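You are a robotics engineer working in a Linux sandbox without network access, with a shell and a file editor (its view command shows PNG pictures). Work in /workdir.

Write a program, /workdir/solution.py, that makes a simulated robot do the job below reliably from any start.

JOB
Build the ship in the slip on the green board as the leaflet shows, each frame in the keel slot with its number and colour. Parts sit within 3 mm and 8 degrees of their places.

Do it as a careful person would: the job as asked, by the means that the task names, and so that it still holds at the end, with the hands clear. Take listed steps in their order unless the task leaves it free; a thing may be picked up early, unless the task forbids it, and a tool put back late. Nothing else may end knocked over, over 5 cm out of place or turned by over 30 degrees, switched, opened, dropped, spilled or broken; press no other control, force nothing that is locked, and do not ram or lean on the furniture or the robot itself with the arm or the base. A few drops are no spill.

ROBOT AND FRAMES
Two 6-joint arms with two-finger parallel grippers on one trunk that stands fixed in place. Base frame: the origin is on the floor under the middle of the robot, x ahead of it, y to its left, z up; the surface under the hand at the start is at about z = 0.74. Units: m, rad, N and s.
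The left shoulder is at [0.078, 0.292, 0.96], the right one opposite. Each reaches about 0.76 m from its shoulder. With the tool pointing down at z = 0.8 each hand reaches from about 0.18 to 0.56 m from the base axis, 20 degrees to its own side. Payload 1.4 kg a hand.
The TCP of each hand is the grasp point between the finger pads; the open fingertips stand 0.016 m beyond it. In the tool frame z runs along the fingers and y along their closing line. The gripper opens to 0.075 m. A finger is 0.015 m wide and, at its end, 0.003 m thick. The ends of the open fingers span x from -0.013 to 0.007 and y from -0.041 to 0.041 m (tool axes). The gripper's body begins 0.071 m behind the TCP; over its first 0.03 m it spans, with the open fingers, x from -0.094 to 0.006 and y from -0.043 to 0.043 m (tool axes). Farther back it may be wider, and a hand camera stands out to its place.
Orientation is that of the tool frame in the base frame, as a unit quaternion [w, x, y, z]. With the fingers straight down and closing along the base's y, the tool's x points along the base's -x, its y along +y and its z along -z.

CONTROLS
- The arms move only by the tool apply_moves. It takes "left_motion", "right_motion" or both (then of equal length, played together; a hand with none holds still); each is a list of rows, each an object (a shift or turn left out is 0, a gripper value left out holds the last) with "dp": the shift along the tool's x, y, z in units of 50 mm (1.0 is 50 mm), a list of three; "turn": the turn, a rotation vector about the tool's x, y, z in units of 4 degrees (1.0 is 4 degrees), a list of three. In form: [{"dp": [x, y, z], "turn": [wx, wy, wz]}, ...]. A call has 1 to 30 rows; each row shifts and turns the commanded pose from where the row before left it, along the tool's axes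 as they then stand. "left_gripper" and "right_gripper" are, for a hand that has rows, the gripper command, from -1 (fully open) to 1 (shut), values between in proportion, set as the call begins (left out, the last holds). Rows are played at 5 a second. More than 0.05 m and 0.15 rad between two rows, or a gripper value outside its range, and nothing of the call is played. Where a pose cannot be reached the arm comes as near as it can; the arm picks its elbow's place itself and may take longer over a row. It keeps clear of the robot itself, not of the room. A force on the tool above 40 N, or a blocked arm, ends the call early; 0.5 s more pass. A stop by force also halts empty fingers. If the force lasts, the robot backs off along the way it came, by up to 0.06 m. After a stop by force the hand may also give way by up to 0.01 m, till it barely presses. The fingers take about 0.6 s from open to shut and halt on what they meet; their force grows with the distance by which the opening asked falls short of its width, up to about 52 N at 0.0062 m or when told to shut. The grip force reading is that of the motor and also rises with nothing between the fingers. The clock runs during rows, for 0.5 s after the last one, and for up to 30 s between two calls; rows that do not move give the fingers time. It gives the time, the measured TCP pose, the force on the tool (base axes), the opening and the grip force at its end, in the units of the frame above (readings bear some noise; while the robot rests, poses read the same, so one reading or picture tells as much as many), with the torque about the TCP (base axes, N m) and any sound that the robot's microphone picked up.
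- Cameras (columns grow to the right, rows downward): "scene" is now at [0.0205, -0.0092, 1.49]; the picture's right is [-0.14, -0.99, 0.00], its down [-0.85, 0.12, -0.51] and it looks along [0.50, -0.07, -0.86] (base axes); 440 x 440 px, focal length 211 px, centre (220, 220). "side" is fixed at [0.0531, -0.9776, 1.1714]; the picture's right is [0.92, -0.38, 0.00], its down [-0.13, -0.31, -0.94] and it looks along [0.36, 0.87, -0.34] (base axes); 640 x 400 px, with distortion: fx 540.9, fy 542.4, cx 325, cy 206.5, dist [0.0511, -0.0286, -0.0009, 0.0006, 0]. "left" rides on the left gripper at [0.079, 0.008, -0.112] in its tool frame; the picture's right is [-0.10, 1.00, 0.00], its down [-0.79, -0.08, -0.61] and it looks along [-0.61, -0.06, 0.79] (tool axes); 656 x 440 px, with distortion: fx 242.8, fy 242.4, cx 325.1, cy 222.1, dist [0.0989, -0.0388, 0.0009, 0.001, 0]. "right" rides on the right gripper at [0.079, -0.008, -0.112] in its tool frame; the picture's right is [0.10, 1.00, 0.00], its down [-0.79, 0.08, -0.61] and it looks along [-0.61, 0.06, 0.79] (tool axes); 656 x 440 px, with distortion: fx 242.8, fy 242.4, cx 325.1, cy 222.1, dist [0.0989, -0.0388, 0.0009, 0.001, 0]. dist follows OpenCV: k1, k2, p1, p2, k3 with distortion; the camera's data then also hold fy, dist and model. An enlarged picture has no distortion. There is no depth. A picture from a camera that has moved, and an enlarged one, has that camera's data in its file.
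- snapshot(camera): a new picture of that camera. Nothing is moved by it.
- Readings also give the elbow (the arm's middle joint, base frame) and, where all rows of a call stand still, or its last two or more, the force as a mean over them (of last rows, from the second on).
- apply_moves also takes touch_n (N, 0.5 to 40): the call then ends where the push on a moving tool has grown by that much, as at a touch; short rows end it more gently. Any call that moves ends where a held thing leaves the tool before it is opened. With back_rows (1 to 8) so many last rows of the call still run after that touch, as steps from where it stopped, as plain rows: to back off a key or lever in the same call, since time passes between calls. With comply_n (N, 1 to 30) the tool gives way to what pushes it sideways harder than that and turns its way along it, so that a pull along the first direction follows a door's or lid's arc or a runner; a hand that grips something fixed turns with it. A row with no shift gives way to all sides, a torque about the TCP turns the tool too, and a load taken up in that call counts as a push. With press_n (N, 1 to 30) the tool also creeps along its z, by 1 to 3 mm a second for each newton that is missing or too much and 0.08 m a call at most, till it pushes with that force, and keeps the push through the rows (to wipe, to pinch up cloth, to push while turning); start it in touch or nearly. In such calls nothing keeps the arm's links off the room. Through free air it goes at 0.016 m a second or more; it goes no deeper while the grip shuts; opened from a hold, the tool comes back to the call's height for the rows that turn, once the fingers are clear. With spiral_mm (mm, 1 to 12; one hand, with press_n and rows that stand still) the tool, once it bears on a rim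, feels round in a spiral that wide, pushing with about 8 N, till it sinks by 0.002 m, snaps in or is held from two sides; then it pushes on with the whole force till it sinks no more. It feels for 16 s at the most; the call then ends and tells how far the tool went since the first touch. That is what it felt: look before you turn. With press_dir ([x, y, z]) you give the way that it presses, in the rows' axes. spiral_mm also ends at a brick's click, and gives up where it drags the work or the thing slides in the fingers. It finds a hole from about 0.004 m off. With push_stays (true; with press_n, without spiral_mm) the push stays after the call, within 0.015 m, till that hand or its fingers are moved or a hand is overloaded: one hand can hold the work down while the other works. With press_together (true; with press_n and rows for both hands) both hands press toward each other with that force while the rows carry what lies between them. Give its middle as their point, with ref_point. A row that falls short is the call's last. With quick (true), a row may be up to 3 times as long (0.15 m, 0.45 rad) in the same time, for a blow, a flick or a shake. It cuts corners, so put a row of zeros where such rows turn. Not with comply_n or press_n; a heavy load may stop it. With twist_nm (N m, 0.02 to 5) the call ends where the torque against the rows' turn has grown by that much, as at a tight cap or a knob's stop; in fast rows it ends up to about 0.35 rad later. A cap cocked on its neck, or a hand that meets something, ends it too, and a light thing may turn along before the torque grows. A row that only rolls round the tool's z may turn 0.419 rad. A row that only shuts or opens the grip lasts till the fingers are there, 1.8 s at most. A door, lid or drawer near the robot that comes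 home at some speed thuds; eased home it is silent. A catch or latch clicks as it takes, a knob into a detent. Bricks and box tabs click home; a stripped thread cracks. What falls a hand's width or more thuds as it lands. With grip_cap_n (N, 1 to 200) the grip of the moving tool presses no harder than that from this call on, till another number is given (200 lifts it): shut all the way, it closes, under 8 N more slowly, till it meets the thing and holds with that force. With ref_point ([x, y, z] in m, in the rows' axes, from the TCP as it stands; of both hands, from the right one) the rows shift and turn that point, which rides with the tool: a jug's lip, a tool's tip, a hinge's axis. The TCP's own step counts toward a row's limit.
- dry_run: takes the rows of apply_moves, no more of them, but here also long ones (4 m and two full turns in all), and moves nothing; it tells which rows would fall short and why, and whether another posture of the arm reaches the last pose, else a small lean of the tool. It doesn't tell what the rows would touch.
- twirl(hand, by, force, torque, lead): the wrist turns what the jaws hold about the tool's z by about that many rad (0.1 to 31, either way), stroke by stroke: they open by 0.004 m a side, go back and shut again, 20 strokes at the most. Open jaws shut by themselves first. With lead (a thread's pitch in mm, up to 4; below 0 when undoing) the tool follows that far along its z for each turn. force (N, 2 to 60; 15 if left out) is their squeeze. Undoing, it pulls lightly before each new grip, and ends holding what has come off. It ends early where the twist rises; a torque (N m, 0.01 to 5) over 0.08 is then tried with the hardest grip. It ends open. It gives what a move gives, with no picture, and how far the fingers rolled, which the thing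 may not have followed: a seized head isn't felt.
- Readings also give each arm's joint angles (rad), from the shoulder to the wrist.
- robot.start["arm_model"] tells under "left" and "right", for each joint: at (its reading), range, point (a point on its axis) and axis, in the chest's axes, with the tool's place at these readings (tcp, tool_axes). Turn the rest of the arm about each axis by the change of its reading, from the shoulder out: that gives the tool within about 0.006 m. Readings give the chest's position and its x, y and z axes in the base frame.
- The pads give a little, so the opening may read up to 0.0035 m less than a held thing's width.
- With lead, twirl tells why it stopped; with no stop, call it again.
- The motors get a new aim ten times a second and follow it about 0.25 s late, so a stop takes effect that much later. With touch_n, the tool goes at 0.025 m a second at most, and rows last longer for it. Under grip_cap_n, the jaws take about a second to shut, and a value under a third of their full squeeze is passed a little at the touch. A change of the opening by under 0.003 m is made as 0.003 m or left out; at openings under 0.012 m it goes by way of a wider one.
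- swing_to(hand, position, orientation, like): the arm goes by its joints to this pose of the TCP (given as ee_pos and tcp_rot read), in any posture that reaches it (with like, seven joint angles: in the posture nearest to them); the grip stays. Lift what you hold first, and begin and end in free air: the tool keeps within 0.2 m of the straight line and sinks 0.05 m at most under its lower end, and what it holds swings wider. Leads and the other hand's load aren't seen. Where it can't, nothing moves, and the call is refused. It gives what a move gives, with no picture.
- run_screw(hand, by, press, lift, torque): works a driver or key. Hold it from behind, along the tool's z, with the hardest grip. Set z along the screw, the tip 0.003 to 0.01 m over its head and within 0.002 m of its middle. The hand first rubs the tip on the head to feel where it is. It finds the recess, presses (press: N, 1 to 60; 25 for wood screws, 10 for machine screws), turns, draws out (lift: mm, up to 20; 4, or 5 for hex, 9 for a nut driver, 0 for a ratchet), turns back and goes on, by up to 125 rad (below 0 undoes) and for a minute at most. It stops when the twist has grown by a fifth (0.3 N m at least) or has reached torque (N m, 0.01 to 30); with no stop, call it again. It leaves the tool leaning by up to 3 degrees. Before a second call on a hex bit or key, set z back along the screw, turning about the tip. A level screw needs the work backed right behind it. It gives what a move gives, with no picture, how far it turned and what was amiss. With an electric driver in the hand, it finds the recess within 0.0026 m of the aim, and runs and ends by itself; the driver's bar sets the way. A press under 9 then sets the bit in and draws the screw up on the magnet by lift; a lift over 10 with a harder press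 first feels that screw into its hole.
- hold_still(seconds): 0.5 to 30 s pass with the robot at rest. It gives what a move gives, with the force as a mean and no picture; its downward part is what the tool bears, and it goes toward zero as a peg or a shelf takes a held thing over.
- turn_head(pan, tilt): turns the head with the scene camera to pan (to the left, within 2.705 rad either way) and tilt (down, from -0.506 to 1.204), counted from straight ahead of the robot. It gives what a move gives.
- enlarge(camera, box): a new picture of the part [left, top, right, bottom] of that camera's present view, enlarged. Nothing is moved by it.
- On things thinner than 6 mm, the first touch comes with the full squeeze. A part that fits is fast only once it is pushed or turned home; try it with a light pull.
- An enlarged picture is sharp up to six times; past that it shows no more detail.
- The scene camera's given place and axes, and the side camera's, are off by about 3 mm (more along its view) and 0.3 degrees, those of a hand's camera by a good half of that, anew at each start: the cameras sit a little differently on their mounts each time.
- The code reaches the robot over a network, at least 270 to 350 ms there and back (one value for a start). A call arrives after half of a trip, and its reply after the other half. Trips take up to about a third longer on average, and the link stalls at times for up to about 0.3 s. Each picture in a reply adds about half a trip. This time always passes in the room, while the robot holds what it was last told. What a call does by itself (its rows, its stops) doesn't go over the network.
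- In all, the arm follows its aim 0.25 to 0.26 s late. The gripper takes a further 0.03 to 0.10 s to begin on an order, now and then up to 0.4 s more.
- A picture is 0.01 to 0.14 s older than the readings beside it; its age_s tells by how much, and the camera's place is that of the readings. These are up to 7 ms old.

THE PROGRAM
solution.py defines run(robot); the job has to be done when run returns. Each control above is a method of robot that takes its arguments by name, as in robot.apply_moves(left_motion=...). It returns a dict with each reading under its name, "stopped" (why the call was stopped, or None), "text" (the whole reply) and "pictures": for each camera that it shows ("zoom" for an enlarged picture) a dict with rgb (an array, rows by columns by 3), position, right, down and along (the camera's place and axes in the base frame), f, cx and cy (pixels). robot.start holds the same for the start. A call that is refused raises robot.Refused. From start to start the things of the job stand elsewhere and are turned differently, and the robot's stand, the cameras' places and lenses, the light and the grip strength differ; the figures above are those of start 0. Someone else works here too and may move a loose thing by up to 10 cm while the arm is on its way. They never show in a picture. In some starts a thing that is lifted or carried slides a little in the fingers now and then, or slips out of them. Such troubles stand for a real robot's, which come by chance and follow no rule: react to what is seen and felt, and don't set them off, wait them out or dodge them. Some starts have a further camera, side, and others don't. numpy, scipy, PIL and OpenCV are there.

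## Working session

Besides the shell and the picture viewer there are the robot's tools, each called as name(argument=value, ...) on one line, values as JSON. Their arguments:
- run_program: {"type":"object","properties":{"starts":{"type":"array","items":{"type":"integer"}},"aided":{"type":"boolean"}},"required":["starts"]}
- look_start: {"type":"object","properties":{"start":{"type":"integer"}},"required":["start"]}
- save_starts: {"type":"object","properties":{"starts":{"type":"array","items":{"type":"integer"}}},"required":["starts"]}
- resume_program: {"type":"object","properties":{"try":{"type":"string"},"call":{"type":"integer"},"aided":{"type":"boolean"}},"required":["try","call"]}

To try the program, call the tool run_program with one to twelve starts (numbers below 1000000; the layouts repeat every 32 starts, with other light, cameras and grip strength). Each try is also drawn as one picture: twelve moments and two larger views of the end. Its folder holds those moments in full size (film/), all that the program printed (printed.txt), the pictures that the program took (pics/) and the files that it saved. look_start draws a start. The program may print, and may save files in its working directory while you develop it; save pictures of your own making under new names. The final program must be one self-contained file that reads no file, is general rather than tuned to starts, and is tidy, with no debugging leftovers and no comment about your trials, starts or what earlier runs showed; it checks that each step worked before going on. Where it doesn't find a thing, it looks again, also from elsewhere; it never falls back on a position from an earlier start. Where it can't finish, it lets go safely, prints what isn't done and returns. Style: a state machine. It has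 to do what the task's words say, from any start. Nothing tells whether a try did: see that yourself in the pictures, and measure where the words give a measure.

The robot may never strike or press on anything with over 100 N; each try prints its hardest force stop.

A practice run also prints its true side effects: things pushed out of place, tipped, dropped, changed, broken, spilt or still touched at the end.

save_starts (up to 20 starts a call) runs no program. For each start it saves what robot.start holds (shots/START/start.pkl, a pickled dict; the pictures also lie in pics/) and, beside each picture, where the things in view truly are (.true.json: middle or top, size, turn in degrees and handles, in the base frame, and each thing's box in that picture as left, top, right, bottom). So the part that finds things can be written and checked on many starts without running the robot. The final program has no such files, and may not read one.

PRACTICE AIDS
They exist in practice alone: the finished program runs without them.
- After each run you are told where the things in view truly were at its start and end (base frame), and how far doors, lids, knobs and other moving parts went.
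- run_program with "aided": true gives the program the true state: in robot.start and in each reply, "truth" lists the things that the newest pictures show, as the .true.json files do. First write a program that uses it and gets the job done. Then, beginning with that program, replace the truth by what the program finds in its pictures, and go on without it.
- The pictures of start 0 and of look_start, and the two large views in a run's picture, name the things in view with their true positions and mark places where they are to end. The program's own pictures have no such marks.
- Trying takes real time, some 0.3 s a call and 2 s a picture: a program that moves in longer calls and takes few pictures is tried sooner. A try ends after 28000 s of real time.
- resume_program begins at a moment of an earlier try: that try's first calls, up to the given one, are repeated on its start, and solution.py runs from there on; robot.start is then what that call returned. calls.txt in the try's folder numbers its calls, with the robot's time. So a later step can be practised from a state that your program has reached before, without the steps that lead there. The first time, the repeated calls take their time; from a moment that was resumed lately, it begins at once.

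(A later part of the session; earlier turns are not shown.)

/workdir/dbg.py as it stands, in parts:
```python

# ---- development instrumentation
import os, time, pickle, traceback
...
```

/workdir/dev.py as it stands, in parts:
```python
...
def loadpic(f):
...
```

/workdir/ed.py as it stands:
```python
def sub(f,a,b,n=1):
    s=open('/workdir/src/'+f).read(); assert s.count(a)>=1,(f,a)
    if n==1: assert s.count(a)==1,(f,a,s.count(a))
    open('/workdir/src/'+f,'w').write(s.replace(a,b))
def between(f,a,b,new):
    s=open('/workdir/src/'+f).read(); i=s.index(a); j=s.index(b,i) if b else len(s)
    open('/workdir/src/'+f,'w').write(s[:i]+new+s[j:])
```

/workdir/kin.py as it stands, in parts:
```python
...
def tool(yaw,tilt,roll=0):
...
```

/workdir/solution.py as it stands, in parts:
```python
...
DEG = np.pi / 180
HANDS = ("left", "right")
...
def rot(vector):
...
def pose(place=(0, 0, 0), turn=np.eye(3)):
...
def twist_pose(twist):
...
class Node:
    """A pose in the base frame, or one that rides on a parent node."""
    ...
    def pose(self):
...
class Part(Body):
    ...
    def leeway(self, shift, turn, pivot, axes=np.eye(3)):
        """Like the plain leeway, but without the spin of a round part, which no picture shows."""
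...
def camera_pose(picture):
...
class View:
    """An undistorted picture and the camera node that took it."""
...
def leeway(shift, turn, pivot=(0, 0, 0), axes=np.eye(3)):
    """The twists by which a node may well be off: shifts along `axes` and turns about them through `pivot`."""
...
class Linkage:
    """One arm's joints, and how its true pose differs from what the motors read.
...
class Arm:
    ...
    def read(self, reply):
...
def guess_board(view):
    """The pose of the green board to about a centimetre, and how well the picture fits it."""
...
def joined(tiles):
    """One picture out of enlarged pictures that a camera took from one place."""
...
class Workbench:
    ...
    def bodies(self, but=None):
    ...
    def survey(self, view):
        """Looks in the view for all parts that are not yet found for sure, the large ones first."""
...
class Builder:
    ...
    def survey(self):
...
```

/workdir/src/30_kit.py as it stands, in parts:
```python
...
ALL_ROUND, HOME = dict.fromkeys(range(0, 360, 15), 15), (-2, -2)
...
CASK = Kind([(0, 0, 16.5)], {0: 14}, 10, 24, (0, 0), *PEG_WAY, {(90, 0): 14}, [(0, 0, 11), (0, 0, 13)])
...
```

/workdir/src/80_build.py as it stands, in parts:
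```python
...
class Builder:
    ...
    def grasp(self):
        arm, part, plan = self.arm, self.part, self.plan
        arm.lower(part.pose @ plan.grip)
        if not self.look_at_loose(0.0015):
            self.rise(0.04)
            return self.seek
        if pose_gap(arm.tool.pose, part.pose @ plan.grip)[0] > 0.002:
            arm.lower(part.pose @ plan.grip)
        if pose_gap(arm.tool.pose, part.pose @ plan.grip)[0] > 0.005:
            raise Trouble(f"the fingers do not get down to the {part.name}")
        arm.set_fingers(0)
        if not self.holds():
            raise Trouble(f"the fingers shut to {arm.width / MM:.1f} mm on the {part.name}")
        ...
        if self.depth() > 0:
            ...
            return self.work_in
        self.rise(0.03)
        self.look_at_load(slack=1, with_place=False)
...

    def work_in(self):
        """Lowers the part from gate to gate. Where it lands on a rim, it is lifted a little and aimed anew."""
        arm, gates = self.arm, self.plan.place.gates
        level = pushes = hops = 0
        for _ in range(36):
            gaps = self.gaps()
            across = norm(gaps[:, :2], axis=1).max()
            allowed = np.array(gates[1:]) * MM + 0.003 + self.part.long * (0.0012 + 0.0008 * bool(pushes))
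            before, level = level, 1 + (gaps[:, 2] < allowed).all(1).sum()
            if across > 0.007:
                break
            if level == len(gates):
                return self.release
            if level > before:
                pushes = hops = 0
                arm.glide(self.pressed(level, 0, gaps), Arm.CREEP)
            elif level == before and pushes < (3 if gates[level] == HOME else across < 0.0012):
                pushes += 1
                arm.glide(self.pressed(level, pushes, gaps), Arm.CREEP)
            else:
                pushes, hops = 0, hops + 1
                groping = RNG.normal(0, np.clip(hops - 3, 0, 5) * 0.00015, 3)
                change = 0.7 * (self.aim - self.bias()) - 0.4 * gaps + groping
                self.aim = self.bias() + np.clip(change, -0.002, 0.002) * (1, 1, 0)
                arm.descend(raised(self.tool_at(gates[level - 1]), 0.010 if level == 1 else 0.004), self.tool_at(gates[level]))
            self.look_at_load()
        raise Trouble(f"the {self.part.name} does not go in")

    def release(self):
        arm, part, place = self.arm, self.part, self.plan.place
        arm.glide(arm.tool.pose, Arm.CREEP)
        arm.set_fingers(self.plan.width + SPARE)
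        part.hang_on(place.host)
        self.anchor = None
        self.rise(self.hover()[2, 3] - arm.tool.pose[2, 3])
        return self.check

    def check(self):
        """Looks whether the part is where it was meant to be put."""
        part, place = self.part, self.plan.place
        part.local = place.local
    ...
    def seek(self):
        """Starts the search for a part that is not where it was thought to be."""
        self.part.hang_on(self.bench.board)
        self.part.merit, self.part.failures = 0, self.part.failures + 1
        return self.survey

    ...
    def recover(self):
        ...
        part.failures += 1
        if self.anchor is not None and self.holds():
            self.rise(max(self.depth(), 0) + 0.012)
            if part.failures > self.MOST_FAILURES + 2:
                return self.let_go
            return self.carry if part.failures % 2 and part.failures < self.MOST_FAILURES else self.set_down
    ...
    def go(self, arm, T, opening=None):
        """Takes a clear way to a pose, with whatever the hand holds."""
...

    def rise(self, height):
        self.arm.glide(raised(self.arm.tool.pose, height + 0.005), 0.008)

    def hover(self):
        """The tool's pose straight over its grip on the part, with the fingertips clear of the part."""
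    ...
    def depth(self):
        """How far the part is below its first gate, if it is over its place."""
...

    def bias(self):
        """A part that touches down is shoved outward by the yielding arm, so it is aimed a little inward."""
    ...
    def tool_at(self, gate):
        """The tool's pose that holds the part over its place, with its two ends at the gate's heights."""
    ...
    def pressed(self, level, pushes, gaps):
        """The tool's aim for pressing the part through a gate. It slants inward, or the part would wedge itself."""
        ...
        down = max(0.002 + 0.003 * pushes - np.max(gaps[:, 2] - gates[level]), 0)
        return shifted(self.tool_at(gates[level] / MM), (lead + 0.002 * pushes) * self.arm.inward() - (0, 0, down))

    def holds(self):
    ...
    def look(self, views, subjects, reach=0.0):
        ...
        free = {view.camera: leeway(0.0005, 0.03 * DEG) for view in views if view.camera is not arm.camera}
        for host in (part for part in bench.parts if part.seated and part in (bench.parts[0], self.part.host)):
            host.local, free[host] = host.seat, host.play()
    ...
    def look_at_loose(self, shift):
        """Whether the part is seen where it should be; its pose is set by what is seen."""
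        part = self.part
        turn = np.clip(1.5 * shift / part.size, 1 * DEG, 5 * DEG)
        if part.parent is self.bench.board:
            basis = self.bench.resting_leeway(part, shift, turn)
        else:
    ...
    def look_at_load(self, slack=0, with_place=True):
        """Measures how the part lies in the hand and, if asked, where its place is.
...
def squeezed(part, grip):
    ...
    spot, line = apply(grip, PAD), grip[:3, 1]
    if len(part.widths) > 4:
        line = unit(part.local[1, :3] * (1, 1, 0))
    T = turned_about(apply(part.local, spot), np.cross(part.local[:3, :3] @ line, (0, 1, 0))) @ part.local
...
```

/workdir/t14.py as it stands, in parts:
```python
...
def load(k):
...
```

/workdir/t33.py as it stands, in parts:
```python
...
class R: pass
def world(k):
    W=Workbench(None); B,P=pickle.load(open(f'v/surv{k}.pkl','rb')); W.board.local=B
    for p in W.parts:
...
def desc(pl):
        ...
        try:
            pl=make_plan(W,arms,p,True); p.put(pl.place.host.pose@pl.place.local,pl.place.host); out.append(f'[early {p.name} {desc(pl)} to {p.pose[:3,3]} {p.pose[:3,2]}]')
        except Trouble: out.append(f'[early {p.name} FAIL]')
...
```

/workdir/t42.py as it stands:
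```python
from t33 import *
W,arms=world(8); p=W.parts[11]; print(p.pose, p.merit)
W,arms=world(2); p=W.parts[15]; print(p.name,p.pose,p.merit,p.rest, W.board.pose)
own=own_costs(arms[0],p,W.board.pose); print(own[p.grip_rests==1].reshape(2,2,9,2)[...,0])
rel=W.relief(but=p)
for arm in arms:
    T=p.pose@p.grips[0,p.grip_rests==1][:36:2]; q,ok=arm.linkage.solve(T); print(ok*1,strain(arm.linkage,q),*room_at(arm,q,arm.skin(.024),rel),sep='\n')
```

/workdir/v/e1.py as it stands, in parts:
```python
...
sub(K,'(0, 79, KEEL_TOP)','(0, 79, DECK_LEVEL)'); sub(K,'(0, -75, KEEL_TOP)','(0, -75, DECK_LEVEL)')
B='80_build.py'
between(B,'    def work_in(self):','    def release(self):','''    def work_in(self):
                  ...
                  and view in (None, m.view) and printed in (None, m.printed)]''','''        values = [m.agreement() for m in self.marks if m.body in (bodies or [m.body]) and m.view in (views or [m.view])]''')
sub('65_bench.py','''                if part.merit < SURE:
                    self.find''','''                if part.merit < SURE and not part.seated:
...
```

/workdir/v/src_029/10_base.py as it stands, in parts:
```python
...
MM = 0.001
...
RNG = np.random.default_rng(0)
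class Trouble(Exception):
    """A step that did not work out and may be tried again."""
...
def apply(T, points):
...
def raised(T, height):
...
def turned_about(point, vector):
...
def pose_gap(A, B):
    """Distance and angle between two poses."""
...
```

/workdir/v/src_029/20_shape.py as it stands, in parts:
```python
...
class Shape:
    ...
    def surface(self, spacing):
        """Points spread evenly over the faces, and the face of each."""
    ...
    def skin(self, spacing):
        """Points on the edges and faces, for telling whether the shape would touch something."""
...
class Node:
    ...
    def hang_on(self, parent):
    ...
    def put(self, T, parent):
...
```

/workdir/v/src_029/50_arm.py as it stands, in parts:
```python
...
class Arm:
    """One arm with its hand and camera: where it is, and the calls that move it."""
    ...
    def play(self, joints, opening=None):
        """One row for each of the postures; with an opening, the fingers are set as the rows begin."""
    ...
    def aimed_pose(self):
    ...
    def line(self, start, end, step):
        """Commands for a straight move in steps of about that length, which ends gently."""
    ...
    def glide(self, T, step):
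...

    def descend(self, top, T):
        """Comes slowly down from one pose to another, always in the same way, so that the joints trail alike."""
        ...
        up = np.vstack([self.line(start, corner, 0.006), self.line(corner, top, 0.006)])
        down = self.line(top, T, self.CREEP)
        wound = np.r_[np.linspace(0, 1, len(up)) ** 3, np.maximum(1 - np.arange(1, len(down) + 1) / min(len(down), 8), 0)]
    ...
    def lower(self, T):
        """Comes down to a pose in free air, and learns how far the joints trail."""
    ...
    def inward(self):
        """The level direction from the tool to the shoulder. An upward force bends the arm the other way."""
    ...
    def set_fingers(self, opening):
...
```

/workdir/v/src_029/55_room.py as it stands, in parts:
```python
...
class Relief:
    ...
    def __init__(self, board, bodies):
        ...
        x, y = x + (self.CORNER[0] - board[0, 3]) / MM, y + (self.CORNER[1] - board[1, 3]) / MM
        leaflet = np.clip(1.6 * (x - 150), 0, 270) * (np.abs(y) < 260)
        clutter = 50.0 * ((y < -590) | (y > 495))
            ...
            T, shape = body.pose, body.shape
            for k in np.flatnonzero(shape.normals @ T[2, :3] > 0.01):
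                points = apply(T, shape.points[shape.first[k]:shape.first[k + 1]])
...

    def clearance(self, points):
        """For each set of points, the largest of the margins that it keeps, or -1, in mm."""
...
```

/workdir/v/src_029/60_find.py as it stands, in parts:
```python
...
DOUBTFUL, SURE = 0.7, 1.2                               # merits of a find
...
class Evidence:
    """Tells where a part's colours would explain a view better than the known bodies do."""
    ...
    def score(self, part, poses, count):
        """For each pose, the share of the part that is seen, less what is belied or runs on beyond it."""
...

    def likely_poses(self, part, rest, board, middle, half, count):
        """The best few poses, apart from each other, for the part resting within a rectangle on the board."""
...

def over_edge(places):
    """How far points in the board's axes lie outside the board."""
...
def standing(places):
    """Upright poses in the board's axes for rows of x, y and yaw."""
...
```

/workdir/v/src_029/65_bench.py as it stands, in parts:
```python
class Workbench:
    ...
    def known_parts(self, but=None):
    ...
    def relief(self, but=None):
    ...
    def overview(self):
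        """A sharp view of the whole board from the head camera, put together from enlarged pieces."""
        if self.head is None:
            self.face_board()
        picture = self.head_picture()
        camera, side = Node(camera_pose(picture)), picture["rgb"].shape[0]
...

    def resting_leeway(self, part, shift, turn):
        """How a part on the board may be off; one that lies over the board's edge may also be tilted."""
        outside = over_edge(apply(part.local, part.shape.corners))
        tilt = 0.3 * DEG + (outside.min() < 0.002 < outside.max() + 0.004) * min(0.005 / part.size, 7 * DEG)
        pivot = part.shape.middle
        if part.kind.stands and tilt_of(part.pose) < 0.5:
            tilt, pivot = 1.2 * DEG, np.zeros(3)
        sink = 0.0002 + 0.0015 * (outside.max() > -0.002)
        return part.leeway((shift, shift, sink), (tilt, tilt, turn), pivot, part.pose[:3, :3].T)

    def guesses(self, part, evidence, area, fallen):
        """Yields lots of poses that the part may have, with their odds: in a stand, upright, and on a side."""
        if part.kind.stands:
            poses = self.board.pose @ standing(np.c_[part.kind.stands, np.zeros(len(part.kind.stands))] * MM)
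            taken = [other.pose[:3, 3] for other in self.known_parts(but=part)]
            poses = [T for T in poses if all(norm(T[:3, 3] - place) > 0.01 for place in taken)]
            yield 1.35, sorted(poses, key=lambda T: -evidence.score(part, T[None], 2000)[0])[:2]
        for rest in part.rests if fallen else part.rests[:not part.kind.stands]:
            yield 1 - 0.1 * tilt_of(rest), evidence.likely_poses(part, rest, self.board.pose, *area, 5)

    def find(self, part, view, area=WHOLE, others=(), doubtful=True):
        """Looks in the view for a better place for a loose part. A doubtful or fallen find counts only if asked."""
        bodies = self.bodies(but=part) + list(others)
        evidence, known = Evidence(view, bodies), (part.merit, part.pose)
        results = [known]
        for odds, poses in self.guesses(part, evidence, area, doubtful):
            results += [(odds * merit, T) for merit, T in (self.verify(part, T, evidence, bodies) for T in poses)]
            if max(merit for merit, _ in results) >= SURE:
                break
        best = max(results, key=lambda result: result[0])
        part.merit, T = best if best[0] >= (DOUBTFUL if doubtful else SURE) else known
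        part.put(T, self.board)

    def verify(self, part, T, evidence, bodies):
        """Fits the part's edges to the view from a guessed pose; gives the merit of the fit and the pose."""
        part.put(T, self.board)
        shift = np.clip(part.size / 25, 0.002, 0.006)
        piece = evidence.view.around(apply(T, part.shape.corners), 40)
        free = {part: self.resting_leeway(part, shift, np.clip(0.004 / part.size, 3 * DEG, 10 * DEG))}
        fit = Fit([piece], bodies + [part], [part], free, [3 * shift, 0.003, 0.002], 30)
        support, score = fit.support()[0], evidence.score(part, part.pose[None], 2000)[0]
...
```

```bash
cd /workdir && cat > t44.py <<'E'
from t33 import *
src=open('runs/027_start8/solution.py').read().split('# ---- development')[0]; O={}; exec(src,O)
r=R(); r.start=pickle.load(open('shots/8/start.pkl','rb')); G=O
L=lambda n:loadpic(f'runs/027_start8/pics/{n:03d}_zoom.png')
W=G['Workbench'](None); w=L(10); cam=Node(camera_pose(w)); W.board.local,_=guess_board(View(w,cam))
view=G['View'](joined([L(n) for n in range(11,17)]),cam)
f=G['Fit']([view],W.bodies(),[W.board,W.slip],{W.board:leeway((.006,.006,0),(0,0,.5*DEG)),cam:leeway((.003,.003,.005),.3*DEG)},[.015,.006,.003],60); W.survey(view)
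print(W.parts[11].pose)
for t in range(8):
    arms=[G['Arm'](r,h) for h in HANDS]; rng=np.random.default_rng(t)
    for a in arms: a.linkage.error=a.linkage.error+2*Linkage.DOUBT*rng.normal(size=18)*np.r_[np.ones(6),0,0,0,np.ones(9)]*(t>0)
    for p in W.parts[:11]: p.local,p.parent,p.seated=p.seat@twist_pose(rng.normal(size=6)*np.repeat([.0005,.01],3)*(p is not W.parts[10])),p.host,True
    k=W.parts[0]; k.local=k.seat@pose((.0005,-.0014,0),rot((0,2.4*DEG,0)))
    try: print(t,desc(G['make_plan'](W,arms,W.parts[11])))
    except Exception as e: print(t,e)
E
python3 t44.py
```

```text
[[-1.    0.07 -0.    0.37]
 [-0.07 -1.    0.   -0.48]
 [-0.    0.    1.    0.74]
 [ 0.    0.    0.    1.  ]]
0 no grip brings the fore deck to its place
1 R3/7
2 R3/7
3 R3/7
4 R3/7
5 R3/7
6 R3/7
7 R3/7
```

```bash
cd /workdir && cat >> t44.py <<'E'
    if t==0:
        p=W.parts[11]; rel=W.relief(but=p); own=G['own_costs'](arms[0],p,W.board.pose); print(own.min())
        for T,g in ((p.pose,(0,0)),(p.host.pose@p.seat,p.kind.gates[0])): c=G['grip_costs'](arms[1],p,T,rel,own<np.inf,g); print(c.min(),(c<np.inf).sum())
        H=rel.layers[:,0].reshape(rel.SIZE); cv2.imwrite('v/o.png',cv2.resize(np.clip((H[400:650,400:1000]-7450)/4,0,255).astype(np.uint8),None,fx=2,fy=2)); break
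E
python3 t44.py
```

```text
[[-1.    0.07 -0.    0.37]
 [-0.07 -1.    0.   -0.48]
 [-0.    0.    1.    0.74]
 [ 0.    0.    0.    1.  ]]
0 no grip brings the fore deck to its place
1.2725
0.3 129
inf 0
```

View /workdir/v/o.png

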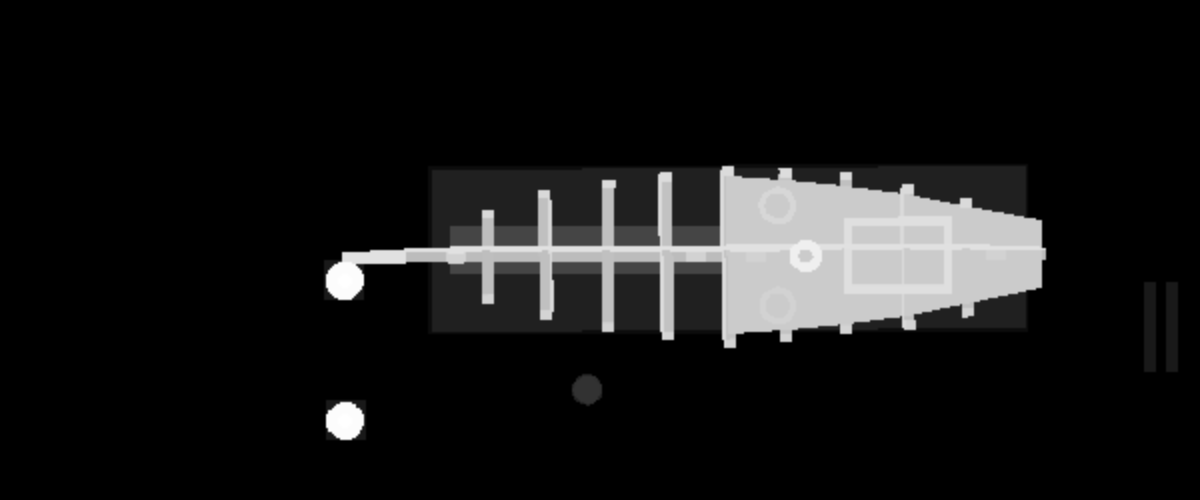

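```bash
cd /workdir && python3 - <<'E'
from ed import *
sub('55_room.py','shape.normals @ T[2, :3] > 0.01','shape.normals @ T[2, :3] > 0.15')
E
sed -i 's/p.grips\[0,p.grip_rests/p.grips[12,p.grip_rests/' t42.py; python3 t42.py | tail -8
```

```text
[0 0 0 0 0 0 0 0 0 0 0 0 0 0 0 0 0 0]
[inf inf inf inf inf inf inf inf inf inf inf inf inf inf inf inf inf inf]
[-1 -1 -1 -1 -1 -1 -1 -1 -1 -1 -1 -1 -1 -1 -1 -1 -1 -1]
[203.58 200.25 194.69 191.24 188.36 186.9  186.41 186.15 186.44 188.09 189.8  194.76 197.17 200.92 205.69 208.7  211.79 214.79]
[0 0 0 0 0 0 0 0 0 0 0 0 0 0 0 1 1 1]
[ inf  inf  inf  inf  inf  inf  inf  inf  inf  inf  inf  inf  inf  inf  inf 2.08 0.41 0.  ]
[-1 -1 -1 -1 -1 -1 -1 -1 -1 -1 -1 -1 -1 -1 -1 -1 -1 -1]
[241.83 233.52 211.51 195.11 181.68 168.47 163.56 163.38 163.19  74.42  81.7   99.71 118.48 142.99 183.71 226.36 239.52 246.74]
```

```bash
cd /workdir && cat >> t42.py <<'E'
print((inv(W.board.pose)@p.pose)[:3,3]/MM)
for Tq in T[15:]:
    pts=apply(Tq,arm.skin(.024)); cell=np.rint((pts[:,:2]-rel.CORNER)/MM).astype(int); h=pts[:,2]/MM-rel.layers[cell[:,0]*rel.SIZE[1]+cell[:,1],0]/10
    for k in np.argsort(h)[[0,10,30]]: print(round(h[k],1),arm.skin(.024)[k]/MM,apply(inv(W.board.pose),pts[k])/MM)
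E
python3 t42.py | tail -10
```

```text
[153.44  -7.31   2.07]
-1.8 [ -4.5 -13.4  15.8] [156.35 -20.65   2.46]
-0.1 [ -7.  -12.   13.5] [156.36 -19.12   5.8 ]
2.7 [  3.37 -12.    15.8 ] [150.02 -21.86  -2.28]
-8.0 [ 100.   -10.5 -104. ] [  9.36 -80.9   19.7 ]
0.6 [ -4.5 -12.   15.8] [155.15 -19.64   3.3 ]
2.5 [  6.5 -12.   13.5] [146.32 -23.45  -2.51]
-21.2 [ 100.  -21. -104.] [ 12.16 -91.13   6.5 ]
-6.6 [ 100.    10.5 -104. ] [ -0.32 -62.2    6.5 ]
2.3 [  6.5 -12.   13.5] [146.22 -23.5   -2.69]
```

```bash
cd /workdir && python3 - <<'E'
from ed import *
sub('55_room.py','np.clip(1.6 * (x - 150), 0, 270) * (np.abs(y) < 260)','np.minimum(1.6 * (x - 150), 270) * (x > 162) * (np.abs(y) < 260)')
E
time python3 t33.py 2
```

```text
2 40s [early far cask R20/35 to [ 0.35 -0.2   0.74] [0. 0. 1.]] [early near cask R36/-53 to [ 0.33 -0.34  0.75] [-0.    0.31  0.95]] 36s keel:R2/21 f1:L2/35 f2:L2/35 f3:L2/35 f4:L2/35 f5:L3/42 f6:L4/49 f7:L5/56 f8:L14/28>>R4/49 f9:R6/56 aft deck:R7/28 fore deck:R3/-0 deckhouse:L6/35 grating:R4/-7 far cask:R5/28 near cask:R4/21 capstan:R4/-0 aft mast:R3/35 fore mast:R2/28
real	0m41.622s
user	0m41.383s
sys	0m0.436s
```

```bash
cd /workdir && python3 - <<'E'
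from ed import *
between('55_room.py','    def clearance(self, points):','SHELF = ','''    def under(self, points):
        cell = np.clip(np.rint((points[..., :2] - self.CORNER) / MM).astype(int), 0, np.array(self.SIZE) - 1)
        return cell[..., 0] * self.SIZE[1] + cell[..., 1]

    def clearance(self, points):
        """For each set of points, the largest of the margins that it keeps, or -1, in mm."""
        over = (10 / MM * points[..., 2:]).astype(np.int16) > self.layers[self.under(points)]
        return np.r_[-1, self.MARGINS][over.all(-2).sum(-1)]

    def settled(self, part, poses, count):
        """Lets the part down from each pose and tips it until its middle is lowest, judged by so many points."""
        skin, middle = RNG.permutation(part.skin)[:count], part.surface.mean(0, keepdims=True)
        for first in (0.01, 0.003):
            points, centres = apply(poses, skin), apply(poses, middle)
            sunk = self.layers[self.under(points), 0] * (MM / 10) - points[..., 2]
            arms = (points - centres)[..., :2]
            gain = inv(3 * arms.swapaxes(1, 2) @ arms / len(skin) + 0.02 ** 2 * np.eye(2))
            slope = np.zeros((len(poses), 2, 1))
            for soft in np.geomspace(first, first / 20, 8):
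                left = sunk - (arms @ slope)[..., 0]
                share = np.exp((left - left.max(1, keepdims=True)) / soft)
                slope += soft * gain @ arms.swapaxes(1, 2) @ (share / share.sum(1, keepdims=True))[..., None]
            turn = np.c_[slope[:, 1], -slope[:, 0], np.zeros(len(poses))]
            poses = raised(turned_about(centres[:, 0], turn) @ poses, (sunk - (arms @ slope)[..., 0]).max(1))
        return poses


''')
between('60_find.py','    def likely_poses(','def over_edge(','''    def likely_poses(self, part, lay, turns, middle, half):
        """The best few poses, apart from each other, that `lay` makes of places and yaws in a rectangle on the board."""
        size = part.size
        tries = int(np.prod(half) / min(size, 0.1) ** 2 * 4000 / np.clip(turns, 0.1 / size, 16)) + 200
        places = np.c_[middle + half * RNG.uniform(-1, 1, (tries, 2)), RNG.uniform(-np.pi, np.pi, tries)]
        lots = np.array_split(places, 1 + tries // 4000)
        places = places[np.argsort(-np.concatenate([self.score(part, lay(lot, 80), 60) for lot in lots]))[:80]]
        for wobble in (1, 0.6, 0.3):
            shifts = RNG.normal(0, wobble * np.array([size / 20, size / 20, min(0.015 / size, 0.4)]), (12, 80, 3))
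            shifts[0] = 0
            scores = self.score(part, lay((places + shifts).reshape(-1, 3), 400), 300).reshape(12, 80)
            places, scores = (places + shifts)[scores.argmax(0), np.arange(80)], scores.max(0)
        best = []
        for index in np.argsort(-scores):
            gaps = places[best] - places[index]
            if ((norm(gaps[:, :2], axis=1) > size / 4) | ((np.cos(gaps[:, 2] * turns) < 0.8) & (turns <= 4))).all():
                best.append(index)
        return lay(places[best[:5]], 2000)


''')
between('65_bench.py','    def resting_leeway(','    def verify(','''    def resting_leeway(self, part, shift, turn):
        """How a part on the board may be off; one that is astray or lies over the board's edge may also be tilted."""
        if part.astray:
            spans = norm((part.shape.high - part.shape.low) * (1 - np.eye(3)), axis=1)
            return part.leeway(shift, np.clip(2 * shift / spans, 1 * DEG, 8 * DEG), part.shape.middle)
        outside = over_edge(apply(part.local, part.shape.corners))
        tilt = 0.3 * DEG + (outside.min() < 0.002 < outside.max() + 0.004) * min(0.005 / part.size, 7 * DEG)
        pivot = part.shape.middle
        if part.kind.stands and not part.rest:
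            tilt, pivot = 1.2 * DEG, np.zeros(3)
        sink = 0.0002 + 0.0015 * (outside.max() > -0.002)
        return part.leeway((shift, shift, sink), (tilt, tilt, turn), pivot, part.pose[:3, :3].T)

    def guesses(self, part, evidence, area, fallen):
        """Yields lots of poses that the part may have, with their odds: in a stand or its seat, upright, on a side."""
        if part.kind.stands:
            poses = self.board.pose @ standing(np.c_[part.kind.stands, np.zeros(len(part.kind.stands))] * MM)
            taken = [other.pose[:3, 3] for other in self.known_parts(but=part)]
            poses = [T for T in poses if all(norm(T[:3, 3] - place) > 0.01 for place in taken)]
            yield 1.35, sorted(poses, key=lambda T: -evidence.score(part, T[None], 2000)[0])[:2]
        if part.astray:
            yield 1.2, [part.host.pose @ part.seat]
        relief = self.relief(but=part) if part.astray and fallen else None
        for index, rest in enumerate(part.rests if fallen else part.rests[:not part.kind.stands]):
            def lay(places, count):
                poses = self.board.pose @ standing(places) @ rest
                return relief.settled(part, poses, count) if relief else poses
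            yield 1 - 0.15 * bool(index), evidence.likely_poses(part, lay, 1 if index else part.kind.turns, *area)

    def find(self, part, view, area=WHOLE, others=(), doubtful=True):
        """Looks in the view for a better place for a loose part. A doubtful or fallen find counts only if asked."""
        bodies = self.bodies(but=part) + list(others)
        evidence, known = Evidence(view, bodies), (part.merit, part.pose)
        results = [known]
        for odds, poses in self.guesses(part, evidence, area, doubtful):
            results += [(odds * merit, T) for merit, T in (self.verify(part, T, evidence, bodies) for T in poses)]
            if max(merit for merit, _ in results) >= SURE:
                break
        best = max(results, key=lambda result: result[0])
        part.merit, T = best if best[0] >= (DOUBTFUL if doubtful else SURE) else known
        if part.kind is CASK and T[0, 2] > 0.5:         # its ends are alike, and the near one is easier to take
            T = T @ turned_about(part.shape.middle, (0, np.pi, 0))
        part.put(T, self.board)
        if part.astray:
            rested = self.relief(but=part).settled(part, T[None], 2000)[0]
            if norm(apply(rested, part.shape.corners) - apply(T, part.shape.corners), axis=1).max() < 0.004:
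                part.put(rested, self.board)

''')
sub('65_bench.py','''        if self.head is None:
            free[self.board] = leeway((0.006, 0.006, 0), (0, 0, 0.5 * DEG))
''','''        free[self.slip if self.head else self.board] = leeway((0.006, 0.006, 0), (0, 0, 0.5 * DEG))
''')
between('50_arm.py','    def descend(self, top, T):','        down = self.line','''    def eased(self):
        """Commands that take off the load with which the hand leans on whatever it touches."""
        return self.line(self.aimed_pose(), self.tool.pose, self.CREEP)

    def lift(self, height):
        self.play(np.vstack([self.eased(), self.line(self.tool.pose, raised(self.tool.pose, height), 0.008)]))

    def descend(self, top, T):
        """Comes slowly down from one pose to another, always in the same way, so that the joints trail alike."""
        start = self.tool.pose
        rise = top[2, 3] - start[2, 3]
        corner = raised(start, rise) if rise > 0 else raised(top, -rise)
        up = np.vstack([self.eased(), self.line(start, corner, 0.006), self.line(corner, top, 0.006)])
''')
f='80_build.py'
between(f,'    def rise(self, height):','    def hover(self):','')
s=open('src/'+f).read()
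s=s.replace('self.rise(0.04)','arm.lift(0.045)').replace('self.rise(0.03)','arm.lift(0.035)').replace('self.rise(self.hover()[2, 3] - arm.tool.pose[2, 3])','arm.lift(self.hover()[2, 3] - arm.tool.pose[2, 3] + 0.005)').replace('self.rise(max(self.depth(), 0) + 0.012)','arm.lift(max(self.depth(), 0) + 0.017)')
open('src/'+f,'w').write(s)
between(f,'''        arm.lower(part.pose @ plan.grip)
        if not self.look_at_loose(0.0015):''','        arm.set_fingers(0)','''        arm.lower(part.pose @ plan.grip)
        if not self.look_at_loose(0.0015):
            arm.lift(0.045)
            return self.seek
        goal = raised(part.pose @ plan.grip, -0.0015 * bool(part.rest))
        if pose_gap(arm.tool.pose, goal)[0] > 0.002:
            arm.lower(goal)
        if pose_gap(arm.tool.pose, goal)[0] > 0.005:
            raise Trouble(f"the fingers do not get down to the {part.name}")
''')
between(f,'    def work_in(self):','    def check(self):','''    def work_in(self):
        """Lowers the part from gate to gate. Where it lands on a rim, it is lifted a little and aimed anew.

        Once its place has caught it, lifting could pull the ship apart: it is only pushed, and then let go.
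        """
        arm, gates = self.arm, self.plan.place.gates
        allowed = np.array(gates[1:]) * MM + 0.003 + 0.0012 * self.part.long
        level = pushes = hops = 0
        for _ in range(40):
            gaps = self.gaps()
            across = norm(gaps[:, :2], axis=1).max()
            before, level = level, 1 + (gaps[:, 2] < allowed).all(1).sum()
            if across > 0.007:
                break
            if level == len(gates) or (self.caught() and level <= before and pushes >= 2):
                return self.release
            if level > before:
                pushes = hops = 0
                arm.glide(self.pressed(level, 0, gaps), Arm.CREEP)
            elif self.caught() or (level == before and not pushes and across < 0.0012):
                pushes += 1
                arm.glide(self.pressed(level, pushes, gaps), Arm.CREEP)
            else:
                pushes, hops = 0, hops + 1
                groping = RNG.normal(0, np.clip(hops - 3, 0, 5) * 0.00015, 3)
                change = 0.7 * (self.aim - self.bias()) - 0.4 * gaps + groping
                self.aim = self.bias() + np.clip(change, -0.002, 0.002) * (1, 1, 0)
                top = raised(self.tool_at(gates[level - 1]), 0.010 if level == 1 else 0.004)
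                arm.descend(top, self.tool_at(gates[level]))
            self.look_at_load()
        raise Trouble(f"the {self.part.name} does not go in")

    def release(self):
        arm, part, place = self.arm, self.part, self.plan.place
        arm.play(arm.eased())
        arm.set_fingers(self.plan.width + SPARE)
        part.hang_on(place.host)
        self.anchor, part.astray = None, False
        arm.lift(self.hover()[2, 3] - arm.tool.pose[2, 3] + 0.005)
        return self.check

''')
sub(f,'''        self.part.hang_on(self.bench.board)
        self.part.merit, self.part.failures = 0, self.part.failures + 1
''','''        part = self.part
        part.hang_on(self.bench.board)
        part.merit, part.astray, part.failures = 0, True, part.failures + 1
''')
sub(f,'''        if self.anchor is not None and self.holds():
''','''        if self.anchor is not None and self.holds():
            if self.caught():
                return self.release
''')
sub(f,'''    def bias(self):''','''    def caught(self):
        return self.depth() > 0 and self.gaps()[:, 2].max() < self.plan.place.caught * MM

    def bias(self):''')
sub(f,'(lead + 0.002 * pushes) * self.arm.inward()','(lead + min(0.002 * pushes, 0.005 - lead)) * self.arm.inward()')
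sub(f,'''        for host in (part for part''','''        free[bench.slip] = leeway((0.0005, 0.0005, 0), (0, 0, 0.15 * DEG))
        for host in (part for part''')
sub(f,'''    if len(part.widths) > 4:
''','''    if part.round or part.kind.widths is ALL_ROUND:
''')
E
grep -n "rise" src/80_build.py; sed -n '/def check/,/def seek/p' src/80_build.py
```

```text
    def check(self):
        """Looks whether the part is where it was meant to be put."""
        part, place = self.part, self.plan.place
        part.local = place.local
        if not self.look_at_loose(0.0015):
            return self.seek
        if place.host is part.host:
            middle = pose(part.shape.middle)
            shift, turn = pose_gap(part.local @ middle, place.local @ middle)
            if shift > 0.0035 or turn > 7 * DEG:
                raise Trouble(f"the {part.name} sits {shift / MM:.1f} mm and {turn / DEG:.1f} degrees off")
            part.local, part.seated = part.local if part.is_frame else part.seat, True
        elif part is not next(part for part in self.bench.parts if not part.seated):
            self.fetched.append(part)
        return self.choose

    def seek(self):
```

```bash
cd /workdir && wc -l src/*.py dbg.py && cat mk.sh build.sh && ./mk.sh 19 && python3 -c "import ast;ast.parse(open('solution.py').read())" && nproc
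```

```text
   113 src/10_base.py
   148 src/20_shape.py
   288 src/30_kit.py
   331 src/40_vision.py
   245 src/50_arm.py
   115 src/55_room.py
   111 src/60_find.py
   133 src/65_bench.py
   154 src/70_plan.py
   395 src/80_build.py
    92 dbg.py
  2125 total
#!/bin/bash
# mk.sh LIMIT [SKIP] [START]: dev build with instrumentation
cd /workdir
ST=$(python3 - <<'P'
import re
s=open('src/80_build.py').read(); a=s.index('# --- states'); b=s.index('# ---',a+10)
print(re.findall(r'def (\w+)\(self\)',s[a:b]))
P
)
sed "s/__LIMIT__/${1:-19}/; s/__SKIP__/${2:-0}/; s/__START__/${3:-0}/; s/__STATES__/$ST/" dbg.py > v/dbg_.py
./build.sh v/dbg_.py
#!/bin/bash
# usage: build.sh [extra file]
cd /workdir; cat $(ls src/*.py | sort) $1 > solution.py; python3 -m py_compile solution.py && wc -l solution.py
2125 solution.py
2
```

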